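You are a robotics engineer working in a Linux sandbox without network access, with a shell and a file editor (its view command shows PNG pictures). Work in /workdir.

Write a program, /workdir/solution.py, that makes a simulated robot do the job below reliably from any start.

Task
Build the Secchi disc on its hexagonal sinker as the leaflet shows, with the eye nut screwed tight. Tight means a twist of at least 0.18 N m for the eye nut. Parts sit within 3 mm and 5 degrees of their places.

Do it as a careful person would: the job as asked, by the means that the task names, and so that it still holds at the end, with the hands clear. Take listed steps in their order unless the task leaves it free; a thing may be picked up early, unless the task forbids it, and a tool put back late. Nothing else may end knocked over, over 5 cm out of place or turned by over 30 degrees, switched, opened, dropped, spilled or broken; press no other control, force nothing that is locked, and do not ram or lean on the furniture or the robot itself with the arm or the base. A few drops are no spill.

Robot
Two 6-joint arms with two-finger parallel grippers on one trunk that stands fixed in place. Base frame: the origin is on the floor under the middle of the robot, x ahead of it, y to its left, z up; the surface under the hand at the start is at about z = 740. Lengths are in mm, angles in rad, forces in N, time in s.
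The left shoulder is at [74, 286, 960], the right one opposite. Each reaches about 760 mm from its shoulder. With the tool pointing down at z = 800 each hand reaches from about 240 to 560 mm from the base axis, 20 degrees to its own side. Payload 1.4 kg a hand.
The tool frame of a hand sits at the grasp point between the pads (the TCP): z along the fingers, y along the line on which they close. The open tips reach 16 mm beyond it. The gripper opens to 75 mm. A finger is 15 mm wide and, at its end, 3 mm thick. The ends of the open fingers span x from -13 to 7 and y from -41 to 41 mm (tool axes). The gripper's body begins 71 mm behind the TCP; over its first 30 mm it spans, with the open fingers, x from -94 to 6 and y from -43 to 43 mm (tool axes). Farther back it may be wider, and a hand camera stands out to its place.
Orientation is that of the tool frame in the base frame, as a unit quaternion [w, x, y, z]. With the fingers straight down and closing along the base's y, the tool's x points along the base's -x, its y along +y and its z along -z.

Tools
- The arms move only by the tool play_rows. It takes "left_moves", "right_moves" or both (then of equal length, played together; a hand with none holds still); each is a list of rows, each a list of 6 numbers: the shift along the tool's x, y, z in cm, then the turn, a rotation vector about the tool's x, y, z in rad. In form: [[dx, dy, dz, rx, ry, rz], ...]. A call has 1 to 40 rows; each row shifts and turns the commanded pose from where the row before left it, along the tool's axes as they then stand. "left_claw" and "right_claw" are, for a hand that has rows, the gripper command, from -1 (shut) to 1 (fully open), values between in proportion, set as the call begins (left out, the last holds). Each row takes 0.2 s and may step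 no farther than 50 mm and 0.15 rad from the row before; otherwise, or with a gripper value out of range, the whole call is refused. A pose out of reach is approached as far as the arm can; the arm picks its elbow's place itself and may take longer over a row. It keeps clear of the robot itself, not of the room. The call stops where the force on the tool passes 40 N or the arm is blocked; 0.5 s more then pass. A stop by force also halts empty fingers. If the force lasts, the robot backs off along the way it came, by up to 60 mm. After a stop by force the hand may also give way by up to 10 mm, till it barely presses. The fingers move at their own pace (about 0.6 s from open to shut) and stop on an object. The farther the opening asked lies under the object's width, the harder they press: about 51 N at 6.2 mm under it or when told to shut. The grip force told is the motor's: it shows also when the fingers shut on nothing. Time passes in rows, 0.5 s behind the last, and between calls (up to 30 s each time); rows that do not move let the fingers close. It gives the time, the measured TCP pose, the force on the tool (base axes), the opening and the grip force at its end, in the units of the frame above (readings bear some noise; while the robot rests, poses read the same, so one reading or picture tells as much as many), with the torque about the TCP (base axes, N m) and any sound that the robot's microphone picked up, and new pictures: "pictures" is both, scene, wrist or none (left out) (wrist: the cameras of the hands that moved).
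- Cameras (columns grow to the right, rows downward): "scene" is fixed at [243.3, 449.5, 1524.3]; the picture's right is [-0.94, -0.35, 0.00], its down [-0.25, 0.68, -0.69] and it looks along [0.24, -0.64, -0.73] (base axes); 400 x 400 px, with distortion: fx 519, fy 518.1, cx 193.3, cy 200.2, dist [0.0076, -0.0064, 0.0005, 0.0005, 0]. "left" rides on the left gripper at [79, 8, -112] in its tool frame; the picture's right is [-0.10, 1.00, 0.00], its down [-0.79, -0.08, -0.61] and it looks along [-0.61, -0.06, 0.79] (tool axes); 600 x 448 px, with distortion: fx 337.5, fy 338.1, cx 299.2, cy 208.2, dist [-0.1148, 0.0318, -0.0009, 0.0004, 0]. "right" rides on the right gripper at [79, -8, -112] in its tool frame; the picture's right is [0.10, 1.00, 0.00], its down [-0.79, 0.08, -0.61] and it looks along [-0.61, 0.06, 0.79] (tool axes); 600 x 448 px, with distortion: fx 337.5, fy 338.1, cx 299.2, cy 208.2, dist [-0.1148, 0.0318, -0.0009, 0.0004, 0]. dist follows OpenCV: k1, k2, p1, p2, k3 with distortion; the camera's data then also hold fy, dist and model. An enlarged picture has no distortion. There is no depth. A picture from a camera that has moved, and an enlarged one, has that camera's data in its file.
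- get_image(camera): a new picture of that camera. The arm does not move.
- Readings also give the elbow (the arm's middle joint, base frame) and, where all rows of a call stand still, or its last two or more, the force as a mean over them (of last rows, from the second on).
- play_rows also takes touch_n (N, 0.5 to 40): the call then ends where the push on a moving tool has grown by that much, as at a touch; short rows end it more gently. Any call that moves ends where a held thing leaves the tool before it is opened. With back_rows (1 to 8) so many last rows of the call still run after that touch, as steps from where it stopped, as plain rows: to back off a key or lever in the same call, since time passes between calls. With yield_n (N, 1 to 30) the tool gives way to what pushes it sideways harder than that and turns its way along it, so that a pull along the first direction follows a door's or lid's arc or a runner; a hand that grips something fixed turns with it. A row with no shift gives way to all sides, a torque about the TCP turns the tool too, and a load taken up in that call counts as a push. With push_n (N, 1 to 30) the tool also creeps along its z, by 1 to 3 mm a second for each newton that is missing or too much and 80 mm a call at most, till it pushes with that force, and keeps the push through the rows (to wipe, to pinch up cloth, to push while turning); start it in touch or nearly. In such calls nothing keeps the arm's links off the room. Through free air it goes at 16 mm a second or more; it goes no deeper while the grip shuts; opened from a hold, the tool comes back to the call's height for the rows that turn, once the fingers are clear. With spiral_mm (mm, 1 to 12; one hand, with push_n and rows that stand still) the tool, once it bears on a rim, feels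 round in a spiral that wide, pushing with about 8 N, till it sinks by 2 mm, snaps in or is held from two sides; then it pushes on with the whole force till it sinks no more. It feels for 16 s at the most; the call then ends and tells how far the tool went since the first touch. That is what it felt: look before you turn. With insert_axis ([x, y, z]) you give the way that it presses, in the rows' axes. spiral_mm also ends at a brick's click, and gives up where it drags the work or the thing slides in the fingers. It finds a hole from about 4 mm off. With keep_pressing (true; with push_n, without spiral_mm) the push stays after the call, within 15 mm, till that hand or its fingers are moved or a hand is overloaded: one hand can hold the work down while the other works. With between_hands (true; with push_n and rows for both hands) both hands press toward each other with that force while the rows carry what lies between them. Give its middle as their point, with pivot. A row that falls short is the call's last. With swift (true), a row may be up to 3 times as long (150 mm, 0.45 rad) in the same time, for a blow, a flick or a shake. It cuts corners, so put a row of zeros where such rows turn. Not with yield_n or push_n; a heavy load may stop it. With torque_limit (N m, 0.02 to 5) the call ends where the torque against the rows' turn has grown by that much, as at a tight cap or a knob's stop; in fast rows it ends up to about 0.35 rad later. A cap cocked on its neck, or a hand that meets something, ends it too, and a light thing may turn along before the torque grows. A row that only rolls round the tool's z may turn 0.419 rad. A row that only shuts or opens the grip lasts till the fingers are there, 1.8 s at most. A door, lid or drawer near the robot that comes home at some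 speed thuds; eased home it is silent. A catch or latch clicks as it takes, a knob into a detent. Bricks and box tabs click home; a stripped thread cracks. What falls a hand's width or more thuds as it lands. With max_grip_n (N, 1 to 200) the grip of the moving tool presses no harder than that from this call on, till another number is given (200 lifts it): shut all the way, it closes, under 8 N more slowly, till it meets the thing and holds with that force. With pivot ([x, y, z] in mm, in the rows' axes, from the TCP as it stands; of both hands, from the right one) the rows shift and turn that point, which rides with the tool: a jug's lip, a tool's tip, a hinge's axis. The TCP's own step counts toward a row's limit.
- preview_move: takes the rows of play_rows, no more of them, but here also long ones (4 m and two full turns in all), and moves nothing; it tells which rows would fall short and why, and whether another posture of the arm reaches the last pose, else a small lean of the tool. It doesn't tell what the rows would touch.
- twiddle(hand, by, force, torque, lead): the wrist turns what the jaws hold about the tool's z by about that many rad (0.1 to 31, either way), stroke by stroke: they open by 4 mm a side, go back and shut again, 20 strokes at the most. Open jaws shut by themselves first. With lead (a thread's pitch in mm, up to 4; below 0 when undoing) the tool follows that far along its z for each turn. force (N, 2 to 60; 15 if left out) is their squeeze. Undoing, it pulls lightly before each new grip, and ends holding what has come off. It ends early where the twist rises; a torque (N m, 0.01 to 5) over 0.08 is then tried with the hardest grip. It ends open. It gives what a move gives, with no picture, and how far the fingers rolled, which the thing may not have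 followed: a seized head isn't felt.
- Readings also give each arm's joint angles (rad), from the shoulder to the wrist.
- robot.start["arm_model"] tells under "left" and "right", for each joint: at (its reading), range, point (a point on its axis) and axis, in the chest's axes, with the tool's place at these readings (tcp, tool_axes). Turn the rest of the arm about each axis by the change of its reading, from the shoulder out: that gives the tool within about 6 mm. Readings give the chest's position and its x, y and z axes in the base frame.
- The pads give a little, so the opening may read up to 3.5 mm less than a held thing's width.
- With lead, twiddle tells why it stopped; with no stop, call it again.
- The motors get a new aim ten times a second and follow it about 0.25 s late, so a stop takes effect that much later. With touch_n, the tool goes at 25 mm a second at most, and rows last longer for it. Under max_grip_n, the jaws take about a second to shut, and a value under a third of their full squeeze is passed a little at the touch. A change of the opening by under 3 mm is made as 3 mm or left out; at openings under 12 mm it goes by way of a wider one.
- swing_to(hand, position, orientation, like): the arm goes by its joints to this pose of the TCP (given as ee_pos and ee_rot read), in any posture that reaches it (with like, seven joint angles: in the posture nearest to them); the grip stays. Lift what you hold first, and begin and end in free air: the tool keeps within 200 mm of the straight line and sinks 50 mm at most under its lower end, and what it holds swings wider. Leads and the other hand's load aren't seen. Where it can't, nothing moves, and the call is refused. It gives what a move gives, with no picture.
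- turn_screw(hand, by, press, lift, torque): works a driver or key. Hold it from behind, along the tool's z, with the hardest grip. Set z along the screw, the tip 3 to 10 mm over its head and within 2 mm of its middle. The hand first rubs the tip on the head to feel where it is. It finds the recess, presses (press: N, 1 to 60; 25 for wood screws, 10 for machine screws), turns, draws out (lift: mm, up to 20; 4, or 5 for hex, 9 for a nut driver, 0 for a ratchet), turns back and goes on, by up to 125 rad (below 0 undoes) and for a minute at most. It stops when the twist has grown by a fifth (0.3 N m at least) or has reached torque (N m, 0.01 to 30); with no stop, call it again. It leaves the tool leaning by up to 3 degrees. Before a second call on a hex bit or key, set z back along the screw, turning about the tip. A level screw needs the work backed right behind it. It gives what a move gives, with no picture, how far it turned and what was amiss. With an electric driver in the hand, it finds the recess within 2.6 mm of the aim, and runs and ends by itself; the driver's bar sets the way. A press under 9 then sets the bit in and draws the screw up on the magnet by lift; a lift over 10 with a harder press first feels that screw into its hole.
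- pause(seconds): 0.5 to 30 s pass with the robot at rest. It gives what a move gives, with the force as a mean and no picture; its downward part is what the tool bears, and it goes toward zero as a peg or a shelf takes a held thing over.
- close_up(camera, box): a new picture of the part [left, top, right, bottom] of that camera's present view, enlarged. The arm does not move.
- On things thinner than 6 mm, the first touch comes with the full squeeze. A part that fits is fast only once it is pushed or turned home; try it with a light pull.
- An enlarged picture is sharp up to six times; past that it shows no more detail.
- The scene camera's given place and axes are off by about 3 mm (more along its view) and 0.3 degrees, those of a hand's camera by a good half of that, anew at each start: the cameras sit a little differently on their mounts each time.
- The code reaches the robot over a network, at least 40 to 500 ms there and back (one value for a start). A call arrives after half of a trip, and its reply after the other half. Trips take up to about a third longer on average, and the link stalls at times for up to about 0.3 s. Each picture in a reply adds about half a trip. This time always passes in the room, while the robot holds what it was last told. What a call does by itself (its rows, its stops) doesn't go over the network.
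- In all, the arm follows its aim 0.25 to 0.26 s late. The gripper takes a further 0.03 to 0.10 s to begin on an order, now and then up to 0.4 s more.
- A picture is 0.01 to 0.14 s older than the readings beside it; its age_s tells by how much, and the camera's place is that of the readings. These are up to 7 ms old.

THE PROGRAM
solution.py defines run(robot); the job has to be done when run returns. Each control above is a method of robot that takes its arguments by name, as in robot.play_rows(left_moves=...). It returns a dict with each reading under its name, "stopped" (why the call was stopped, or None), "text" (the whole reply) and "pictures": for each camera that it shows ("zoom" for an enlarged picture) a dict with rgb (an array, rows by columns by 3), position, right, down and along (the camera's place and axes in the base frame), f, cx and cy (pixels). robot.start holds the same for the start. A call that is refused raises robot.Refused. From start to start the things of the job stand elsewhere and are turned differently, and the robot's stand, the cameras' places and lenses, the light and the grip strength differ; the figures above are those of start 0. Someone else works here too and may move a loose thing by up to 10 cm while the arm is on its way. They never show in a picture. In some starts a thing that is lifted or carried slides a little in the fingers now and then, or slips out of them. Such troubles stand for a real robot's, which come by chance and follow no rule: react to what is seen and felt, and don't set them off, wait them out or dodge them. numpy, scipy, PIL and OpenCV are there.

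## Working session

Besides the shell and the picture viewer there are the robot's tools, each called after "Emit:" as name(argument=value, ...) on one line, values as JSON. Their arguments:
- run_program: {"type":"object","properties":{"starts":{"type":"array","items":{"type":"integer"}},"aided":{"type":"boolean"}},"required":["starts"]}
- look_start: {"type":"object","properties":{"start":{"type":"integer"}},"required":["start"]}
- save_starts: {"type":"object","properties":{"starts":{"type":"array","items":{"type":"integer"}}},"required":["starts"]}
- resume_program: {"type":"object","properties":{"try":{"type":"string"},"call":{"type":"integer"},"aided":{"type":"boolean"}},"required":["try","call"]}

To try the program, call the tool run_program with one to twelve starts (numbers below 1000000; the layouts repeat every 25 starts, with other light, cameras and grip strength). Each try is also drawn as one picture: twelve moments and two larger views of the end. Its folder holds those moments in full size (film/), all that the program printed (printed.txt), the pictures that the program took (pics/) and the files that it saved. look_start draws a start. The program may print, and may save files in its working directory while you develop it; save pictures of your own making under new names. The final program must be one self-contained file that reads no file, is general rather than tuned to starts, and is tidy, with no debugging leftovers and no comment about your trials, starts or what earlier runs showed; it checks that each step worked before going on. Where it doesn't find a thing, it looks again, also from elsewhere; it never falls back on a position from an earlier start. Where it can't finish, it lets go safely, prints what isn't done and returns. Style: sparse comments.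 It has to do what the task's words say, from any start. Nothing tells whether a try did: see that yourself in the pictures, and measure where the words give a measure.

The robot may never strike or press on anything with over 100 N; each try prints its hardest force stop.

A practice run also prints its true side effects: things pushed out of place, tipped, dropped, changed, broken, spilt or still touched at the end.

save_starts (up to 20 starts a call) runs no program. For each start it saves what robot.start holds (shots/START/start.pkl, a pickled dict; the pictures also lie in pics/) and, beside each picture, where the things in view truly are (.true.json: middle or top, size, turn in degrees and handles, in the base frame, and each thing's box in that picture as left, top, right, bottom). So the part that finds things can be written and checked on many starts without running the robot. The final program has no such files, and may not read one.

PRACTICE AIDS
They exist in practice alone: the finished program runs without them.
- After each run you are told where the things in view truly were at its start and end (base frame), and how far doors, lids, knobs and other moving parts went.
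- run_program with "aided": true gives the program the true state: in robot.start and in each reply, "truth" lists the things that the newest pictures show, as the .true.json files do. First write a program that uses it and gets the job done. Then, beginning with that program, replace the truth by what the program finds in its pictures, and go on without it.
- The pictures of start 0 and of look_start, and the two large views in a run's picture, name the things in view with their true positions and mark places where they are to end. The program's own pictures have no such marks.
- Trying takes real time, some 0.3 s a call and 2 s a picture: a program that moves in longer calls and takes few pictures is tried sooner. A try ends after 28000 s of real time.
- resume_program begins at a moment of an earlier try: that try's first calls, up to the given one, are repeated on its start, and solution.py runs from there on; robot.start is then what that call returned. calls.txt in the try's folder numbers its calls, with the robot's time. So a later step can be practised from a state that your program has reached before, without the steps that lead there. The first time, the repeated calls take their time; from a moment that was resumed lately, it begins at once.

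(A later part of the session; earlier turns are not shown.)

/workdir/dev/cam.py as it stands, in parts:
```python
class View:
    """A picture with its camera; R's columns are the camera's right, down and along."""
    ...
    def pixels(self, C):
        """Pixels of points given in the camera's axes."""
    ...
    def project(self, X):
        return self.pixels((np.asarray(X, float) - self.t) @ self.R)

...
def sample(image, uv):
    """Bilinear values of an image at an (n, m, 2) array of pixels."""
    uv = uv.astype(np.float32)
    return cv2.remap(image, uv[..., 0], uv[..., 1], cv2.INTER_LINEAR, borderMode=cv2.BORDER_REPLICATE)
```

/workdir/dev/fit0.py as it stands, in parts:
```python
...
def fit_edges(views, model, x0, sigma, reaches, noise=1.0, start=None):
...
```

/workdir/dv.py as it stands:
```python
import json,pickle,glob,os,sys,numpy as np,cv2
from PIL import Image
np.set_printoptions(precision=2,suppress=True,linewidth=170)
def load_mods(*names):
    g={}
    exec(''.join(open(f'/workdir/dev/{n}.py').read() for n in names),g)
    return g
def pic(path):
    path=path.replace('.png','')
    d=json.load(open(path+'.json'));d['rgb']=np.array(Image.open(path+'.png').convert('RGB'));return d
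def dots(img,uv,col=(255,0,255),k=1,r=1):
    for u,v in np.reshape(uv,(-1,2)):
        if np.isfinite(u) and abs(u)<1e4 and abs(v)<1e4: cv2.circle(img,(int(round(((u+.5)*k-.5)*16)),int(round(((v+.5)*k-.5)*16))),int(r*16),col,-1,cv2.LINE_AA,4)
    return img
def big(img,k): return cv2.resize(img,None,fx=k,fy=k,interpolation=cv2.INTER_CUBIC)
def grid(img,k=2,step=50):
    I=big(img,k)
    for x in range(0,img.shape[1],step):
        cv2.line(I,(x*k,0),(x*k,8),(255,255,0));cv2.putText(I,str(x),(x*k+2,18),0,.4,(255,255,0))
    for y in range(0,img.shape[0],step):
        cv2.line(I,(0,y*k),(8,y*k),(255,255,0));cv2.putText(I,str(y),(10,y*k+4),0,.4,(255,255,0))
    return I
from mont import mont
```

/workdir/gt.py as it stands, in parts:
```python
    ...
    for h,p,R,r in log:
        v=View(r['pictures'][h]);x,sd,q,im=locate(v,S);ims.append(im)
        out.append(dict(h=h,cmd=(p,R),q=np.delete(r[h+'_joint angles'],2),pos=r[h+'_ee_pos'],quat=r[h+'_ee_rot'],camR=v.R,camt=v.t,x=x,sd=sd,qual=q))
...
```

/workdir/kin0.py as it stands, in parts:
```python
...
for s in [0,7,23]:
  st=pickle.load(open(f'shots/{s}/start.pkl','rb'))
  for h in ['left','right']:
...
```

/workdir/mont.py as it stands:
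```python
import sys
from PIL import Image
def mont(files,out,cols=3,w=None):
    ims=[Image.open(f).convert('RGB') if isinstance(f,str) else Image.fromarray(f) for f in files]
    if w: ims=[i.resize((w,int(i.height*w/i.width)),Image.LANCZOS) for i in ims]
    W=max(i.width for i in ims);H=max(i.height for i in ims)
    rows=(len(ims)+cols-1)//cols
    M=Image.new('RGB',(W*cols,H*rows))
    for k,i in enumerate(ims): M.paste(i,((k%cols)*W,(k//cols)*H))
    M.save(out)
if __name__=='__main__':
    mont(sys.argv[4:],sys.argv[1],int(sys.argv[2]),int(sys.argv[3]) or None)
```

Emit:
run_program(starts=[7,1])

```text
start 7: the program ran to its end; ended at 458 s after 281 calls; force stops 0; side effects: none; picture: runs/008_start7/film.png
truly, at the start (base frame, mm): rubber cushion middle [515.0, -152.0, 752.0], turned -153.0 degrees; rubber cushion middle [384.0, -173.0, 751.0], turned 89.0 degrees; quartered disc middle [492.0, 190.0, 774.0], turned -90.0 degrees; brass collar middle [493.0, 66.0, 752.0], turned -103.0 degrees; eye nut middle [411.0, -253.0, 752.0], turned -21.0 degrees; hexagonal sinker middle [492.0, -20.0, 791.0], turned -90.0 degrees; green work board middle [492.0, 30.0, 757.0], turned -90.0 degrees
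truly, at the end (base frame, mm): rubber cushion middle [515.0, -152.0, 752.0], turned -153.0 degrees; rubber cushion middle [384.0, -173.0, 751.0], turned 89.0 degrees; quartered disc middle [492.0, 190.0, 774.0], turned -90.0 degrees; brass collar middle [493.0, 66.0, 752.0], turned -103.0 degrees; hexagonal sinker middle [492.0, -20.0, 791.0], turned -90.0 degrees; green work board middle [492.0, 30.0, 757.0], turned -90.0 degrees; secchi disc leaflet middle [690.0, 34.0, 883.0], turned -89.0 degrees
plain [2.29 1.36 0.88 1.16 0.91 0.88 1.03] [3.57 3.16 1.41 2.31 1.68 1.71 1.87]
half [0.81 0.85 0.62 0.69 0.52 0.85 1.13] [1.29 1.48 1.26 1.35 1.25 1.94 3.04]
kick [1.8  0.74 0.64 0.93 0.94 1.05 0.75] [3.71 1.64 1.06 1.57 2.49 1.71 1.35]
dither [2.07 2.1  1.29 1.06 1.17 0.98 0.96] [3.09 3.11 2.12 1.94 2.94 1.69 1.8 ]
jac [2.05 1.31 0.92 1.16 1.1  0.86 0.79] [3.47 3.2  2.02 1.65 1.85 1.58 1.59]

start 1: the program ran to its end; ended at 402 s after 281 calls; force stops 0; side effects: none; picture: runs/008_start1/film.png
truly, at the start (base frame, mm): rubber cushion middle [465.0, -197.0, 752.0], turned -29.0 degrees; rubber cushion middle [440.0, 65.0, 752.0], turned 110.0 degrees; quartered disc middle [492.0, 190.0, 774.0], turned -90.0 degrees; brass collar middle [396.0, -196.0, 752.0], turned 22.0 degrees; eye nut middle [484.0, -79.0, 757.0], turned -130.0 degrees; green work board middle [492.0, 30.0, 757.0], turned -90.0 degrees; hexagonal sinker middle [492.0, -20.0, 791.0], turned -90.0 degrees; secchi disc leaflet middle [699.0, 5.0, 883.0], turned -92.0 degrees
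truly, at the end (base frame, mm): rubber cushion middle [465.0, -197.0, 752.0], turned -29.0 degrees; rubber cushion middle [440.0, 65.0, 752.0], turned 110.0 degrees; quartered disc middle [492.0, 190.0, 774.0], turned -90.0 degrees; brass collar middle [396.0, -196.0, 752.0], turned 22.0 degrees; eye nut middle [484.0, -79.0, 757.0], turned -130.0 degrees; hexagonal sinker middle [492.0, -20.0, 791.0], turned -90.0 degrees; green work board middle [492.0, 30.0, 757.0], turned -90.0 degrees; secchi disc leaflet middle [699.0, 5.0, 883.0], turned -92.0 degrees
plain [1.08 0.78 1.   0.97 0.75 0.52 0.93] [2.58 1.19 2.08 2.38 1.71 1.08 1.75]
half [1.06 0.77 0.74 0.69 0.55 0.71 0.66] [1.87 1.38 1.02 1.24 1.05 1.21 2.06]
kick [1.76 0.85 0.74 1.28 1.11 0.46 0.54] [2.83 1.44 1.19 2.33 2.62 0.84 0.87]
dither [1.61 1.1  1.42 1.09 1.1  1.19 0.89] [3.02 1.89 1.91 1.88 1.75 2.23 1.72]
jac [1.67 0.67 1.06 0.85 0.91 0.67 0.7 ] [3.   1.53 3.16 1.87 2.02 1.95 1.34]
```

```bash
cd /workdir
cat > t.py <<'E'
from dv import *
globals().update(load_mods('kin','cam'))
ims={}
for h in ['left','right']:
    A=[]
    for s in range(25):
        st=pickle.load(open(f'shots/{s}/start.pkl','rb'));p=st['pictures'][h];v=View(p)
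        w=st[h+'_ee_rot'];R=Rot.from_quat(w[1:]+w[:1]).as_matrix();t=np.array(st[h+'_ee_pos'])
        v.t=R.T@(v.t-t);v.R=R.T@v.R
        if s<4: print(h,v.t,v.R[:,2]*100,v.f,v.c,v.dist[:2],st[h+'_finger_gap'])
        # rectify on plane x=6
        z,y=np.mgrid[25:-75:-.2,-95:95:.2]
        uv=v.project(np.stack([6+0*y,y,z],-1))
        A.append(sample(v.rgb.astype(np.float32),uv))
    ims[h]=np.median(A,0).astype(np.uint8)
    I=np.clip(255*(ims[h]/255.)**.6,0,255).astype(np.uint8).copy()
    for y in range(-90,91,10): cv2.line(I,((y+95)*5,0),((y+95)*5,500),(255,255,0) if y else (255,0,0),1);cv2.putText(I,str(y),((y+95)*5+2,12),0,.4,(0,0,255))
    for z in range(-70,21,10): cv2.line(I,(0,(25-z)*5),(950,(25-z)*5),(255,255,0) if z else (255,0,0),1);cv2.putText(I,str(z),(2,(25-z)*5-2),0,.4,(0,0,255))
    ims[h]=I
mont([ims['left'],ims['right']],'m.png',1)
E
python3 t.py
```

```text
left [  79.97    8.26 -111.6 ] [-60.9   -5.91  79.1 ] [337.5 338.1] [299.2 208.2] [-0.11  0.03] 75.1
left [  79.68    7.33 -112.01] [-61.01  -5.7   79.02] [337.5 338.1] [299.2 208.2] [-0.11  0.03] 74.9
left [  78.04    8.03 -111.96] [-60.77  -5.9   79.2 ] [337.5 338.1] [299.2 208.2] [-0.11  0.03] 75.1
left [  79.25    8.87 -111.73] [-60.76  -5.96  79.2 ] [337.5 338.1] [299.2 208.2] [-0.11  0.03] 75.0
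right [  79.31   -6.78 -112.78] [-60.97   5.86  79.05] [337.5 338.1] [299.2 208.2] [-0.11  0.03] 75.1
right [  79.48   -7.02 -112.57] [-61.14   6.06  78.9 ] [337.5 338.1] [299.2 208.2] [-0.11  0.03] 74.9
right [  78.48   -8.21 -112.83] [-60.89   6.06  79.09] [337.5 338.1] [299.2 208.2] [-0.11  0.03] 75.1
right [  78.14   -6.79 -112.87] [-60.81   6.05  79.15] [337.5 338.1] [299.2 208.2] [-0.11  0.03] 75.0
```

View /workdir/m.png

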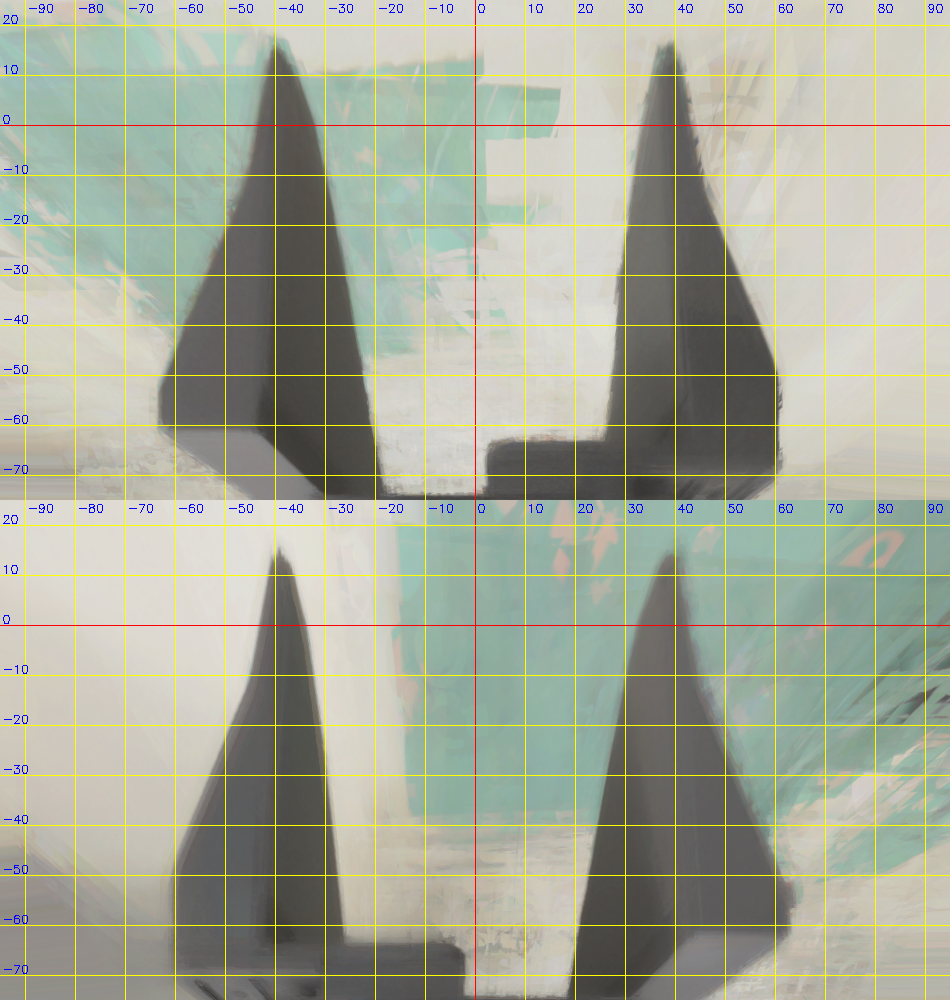

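```bash
cd /workdir; cat > t.py <<'E'
from dv import *
globals().update(load_mods('kin','cam'))
for h in ['left','right']:
  out=[]
  for s in range(25):
    st=pickle.load(open(f'shots/{s}/start.pkl','rb'));p=st['pictures'][h];v=View(p)
    w=st[h+'_ee_rot'];R=Rot.from_quat(w[1:]+w[:1]).as_matrix();t=np.array(st[h+'_ee_pos'])
    v.t=R.T@(v.t-t);v.R=R.T@v.R
    g=v.smooth.max(2);row=[]
    for y in (-39,39):
        u0,v0=v.project([6,y,16]);
        box=g[int(v0)-8:int(v0)+14,int(u0)-8:int(u0)+9]
        thr=(box.min()+np.median(box[:3]))/2
        m=box<thr;r=np.flatnonzero(m.any(1))[0]
        row+=[u0,v0,int(u0)-8+np.flatnonzero(m[min(r+2,21)]).mean(),int(v0)-8+r]
    out.append(row)
  out=np.array(out)
  print(h);print(out[:12].round(1))
E
python3 t.py
```

```text
left
[[209.5 171.8 206.5 170.  386.7 156.5 384.  152. ]
 [210.8 170.1 208.5 170.  387.8 154.9 381.5 146. ]
 [209.2 168.  209.  173.  387.3 152.8 387.  155. ]
 [208.2 170.7 207.5 169.  385.6 155.8 380.  147. ]
 [209.3 170.3 210.5 170.  386.4 155.1 390.5 153. ]
 [212.4 170.5 208.5 170.  389.8 155.2 388.  154. ]
 [210.5 167.6 213.  172.  388.4 152.4 392.  156. ]
 [209.4 170.3 207.5 171.  386.7 155.1 385.5 156. ]
 [209.2 170.1 213.5 173.  386.9 154.6 391.  158. ]
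 [211.6 170.4 209.5 172.  389.5 155.3 389.5 156. ]
 [211.6 169.4 207.5 172.  389.2 153.8 389.  156. ]
 [212.1 171.3 212.5 169.  389.5 156.8 394.5 158. ]]
right
[[209.1 153.4 207.5 156.  385.7 168.4 386.5 171. ]
 [208.9 153.1 208.  157.  385.7 168.4 388.  172. ]
 [211.7 152.  210.5 158.  388.6 167.5 391.  173. ]
 [208.3 151.4 209.5 149.  385.7 166.8 387.  164. ]
 [208.6 152.2 207.5 152.  385.6 167.4 388.  168. ]
 [211.7 155.1 204.5 147.  387.8 169.9 389.5 171. ]
 [212.1 152.3 209.5 157.  389.1 167.6 386.5 171. ]
 [209.1 151.5 211.5 156.  386.4 167.  390.  171. ]
 [209.9 151.6 210.5 156.  386.8 166.8 386.  167. ]
 [210.6 154.5 208.5 152.  386.5 169.5 390.  168. ]
 [211.  153.5 204.5 156.  387.3 168.7 387.5 171. ]
 [210.1 154.4 210.5 151.  386.5 170.2 386.5 167. ]]/workdir/t.py:15: RuntimeWarning: Mean of empty slice.
  row+=[u0,v0,int(u0)-8+np.flatnonzero(m[min(r+2,21)]).mean(),int(v0)-8+r]
numpy/_core/_methods.py:144: RuntimeWarning: invalid value encountered in scalar divide
  ret = ret.dtype.type(ret / rcount)
```

```bash
cd /workdir; cat > t.py <<'E'
from dv import *
globals().update(load_mods('kin','cam','fit0'))
V=[];gaps=[]
for h in ['left','right']:
  for s in range(25):
    st=pickle.load(open(f'shots/{s}/start.pkl','rb'));p=st['pictures'][h];v=View(p)
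    w=st[h+'_ee_rot'];R=Rot.from_quat(w[1:]+w[:1]).as_matrix();t=np.array(st[h+'_ee_pos'])
    v.t=R.T@(v.t-t);v.R=R.T@v.R;V.append(v)
g0=np.array([2.6,5.2,7.5,11,22.5,16,-6,-22,-64.])
def edges(g):
    out=[]
    for s in (-1,1):
        pts=[(6,g[4],-47),(6,g[3],-20),(6,g[2],-10),(6,g[1],0),(6,g[0],g[5]-1.5)]
        inner=[(g[6],0,14),(g[7],0,0),(g[8],0,-42)]
        f=lambda p:np.array([p[0],s*(37.5+p[1]),p[2]])
        for a,b,n in [(pts[0],pts[1],12),(pts[1],pts[2],4),(pts[2],pts[3],5),(pts[3],pts[4],7),((6,1.8,g[5]),(6,0.6,g[5]),2),(inner[0],inner[1],7),(inner[1],inner[2],12)]:
            P,T=seg(f(a),f(b),n);out.append((P,T))
    return [np.concatenate(k) for k in zip(*out)]
g=g0.copy();X=np.zeros((50,3))
def mk(v,P,T,d): return ((P-v.t-d)@v.R,T@v.R,np.ones(len(P),bool),np.zeros((len(P),3)))
for it in range(5):
    P,T=edges(g)
    for i,v in enumerate(V):
        X[i],C,r,w,f=fit_edges([v],lambda x:[mk(v,P,T,x)],np.zeros(3),[1.5]*3,[8,6,4,3,2])
    print(X[:25].mean(0),X[25:].mean(0),X.std(0),np.sqrt(np.diag(C)));X-=X.mean(0)
    def model(x):
        P,T=edges(x);return [mk(v,P,T,d) for v,d in zip(V,X)]
    g,C,r,w,f=fit_edges(V,model,g,[1,1,1,1,1,.5,3,3,3],[5,3,2]);print(g,np.median(np.abs(r)))
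P,T=edges(g)
print(np.median(r.reshape(50,-1),0).round(1))
mont([dots(big(V[i].rgb,3),V[i].pixels(mk(V[i],P,T,X[i])[0]),k=3)[400:950,300:1500] for i in (0,30)],'m.png',1,900)
E
python3 t.py
```

```text
[-0.57  0.07  1.04] [-0.36 -0.17  1.29] [1.23 0.9  1.02] [0.19 0.07 0.54]
[  3.05   5.57   7.23  11.13  22.5   15.36  -6.42 -17.44 -58.95] 0.29649261290268025
[-0.11  0.13  0.03] [-0.02 -0.18  0.53] [1.27 0.92 1.21] [0.17 0.07 0.48]
[  3.1    5.57   7.22  11.09  22.48  15.18  -5.77 -17.84 -46.31] 0.21048069735323455
[-0.07  0.22 -0.18] [ 0.05 -0.14  0.25] [1.41 0.97 1.39] [0.14 0.07 0.38]
[  3.09   5.57   7.22  11.09  22.47  15.17  -5.88 -17.92 -46.11] 0.2056088668064292
[-0.08  0.22 -0.18] [ 0.05 -0.14  0.25] [1.41 0.97 1.39] [0.14 0.07 0.37]
[  3.09   5.57   7.22  11.08  22.46  15.16  -5.88 -17.91 -46.07] 0.20742026443377054
[-0.07  0.22 -0.19] [ 0.05 -0.13  0.25] [1.41 0.97 1.39] [0.14 0.07 0.37]
[  3.09   5.57   7.22  11.08  22.46  15.17  -5.88 -17.92 -46.06] 0.20816169986923408
[-0.  -0.1 -0.  -0.1 -0.  -0.  -0.1 -0.1 -0.1 -0.1 -0.1 -0.1  0.   0.2  0.3  0.1 -0.2 -0.1 -0.1 -0.1 -0.  -0.  -0.1 -0.  -0.1 -0.1 -0.1 -0.1 -0.1  0.2  0.2  0.2  0.2
  0.2  0.1  0.   0.1  0.2  0.2  0.2  0.2  0.4  0.4  0.5  0.5  0.4  0.5  0.   0.  -0.1 -0.  -0.1 -0.  -0.  -0.  -0.   0.   0.   0.   0.   0.  -0.  -0.2 -0.3 -0.2  0.1
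  0.1  0.  -0.  -0.1 -0.1 -0.1 -0.1 -0.1 -0.1 -0.1 -0.1  0.2  0.   0.1  0.1  0.2  0.2  0.1  0.2  0.1  0.1  0.   0.1  0.  -0.1 -0.1 -0.1 -0.1 -0.1 -0.   0.2  0.2]
```

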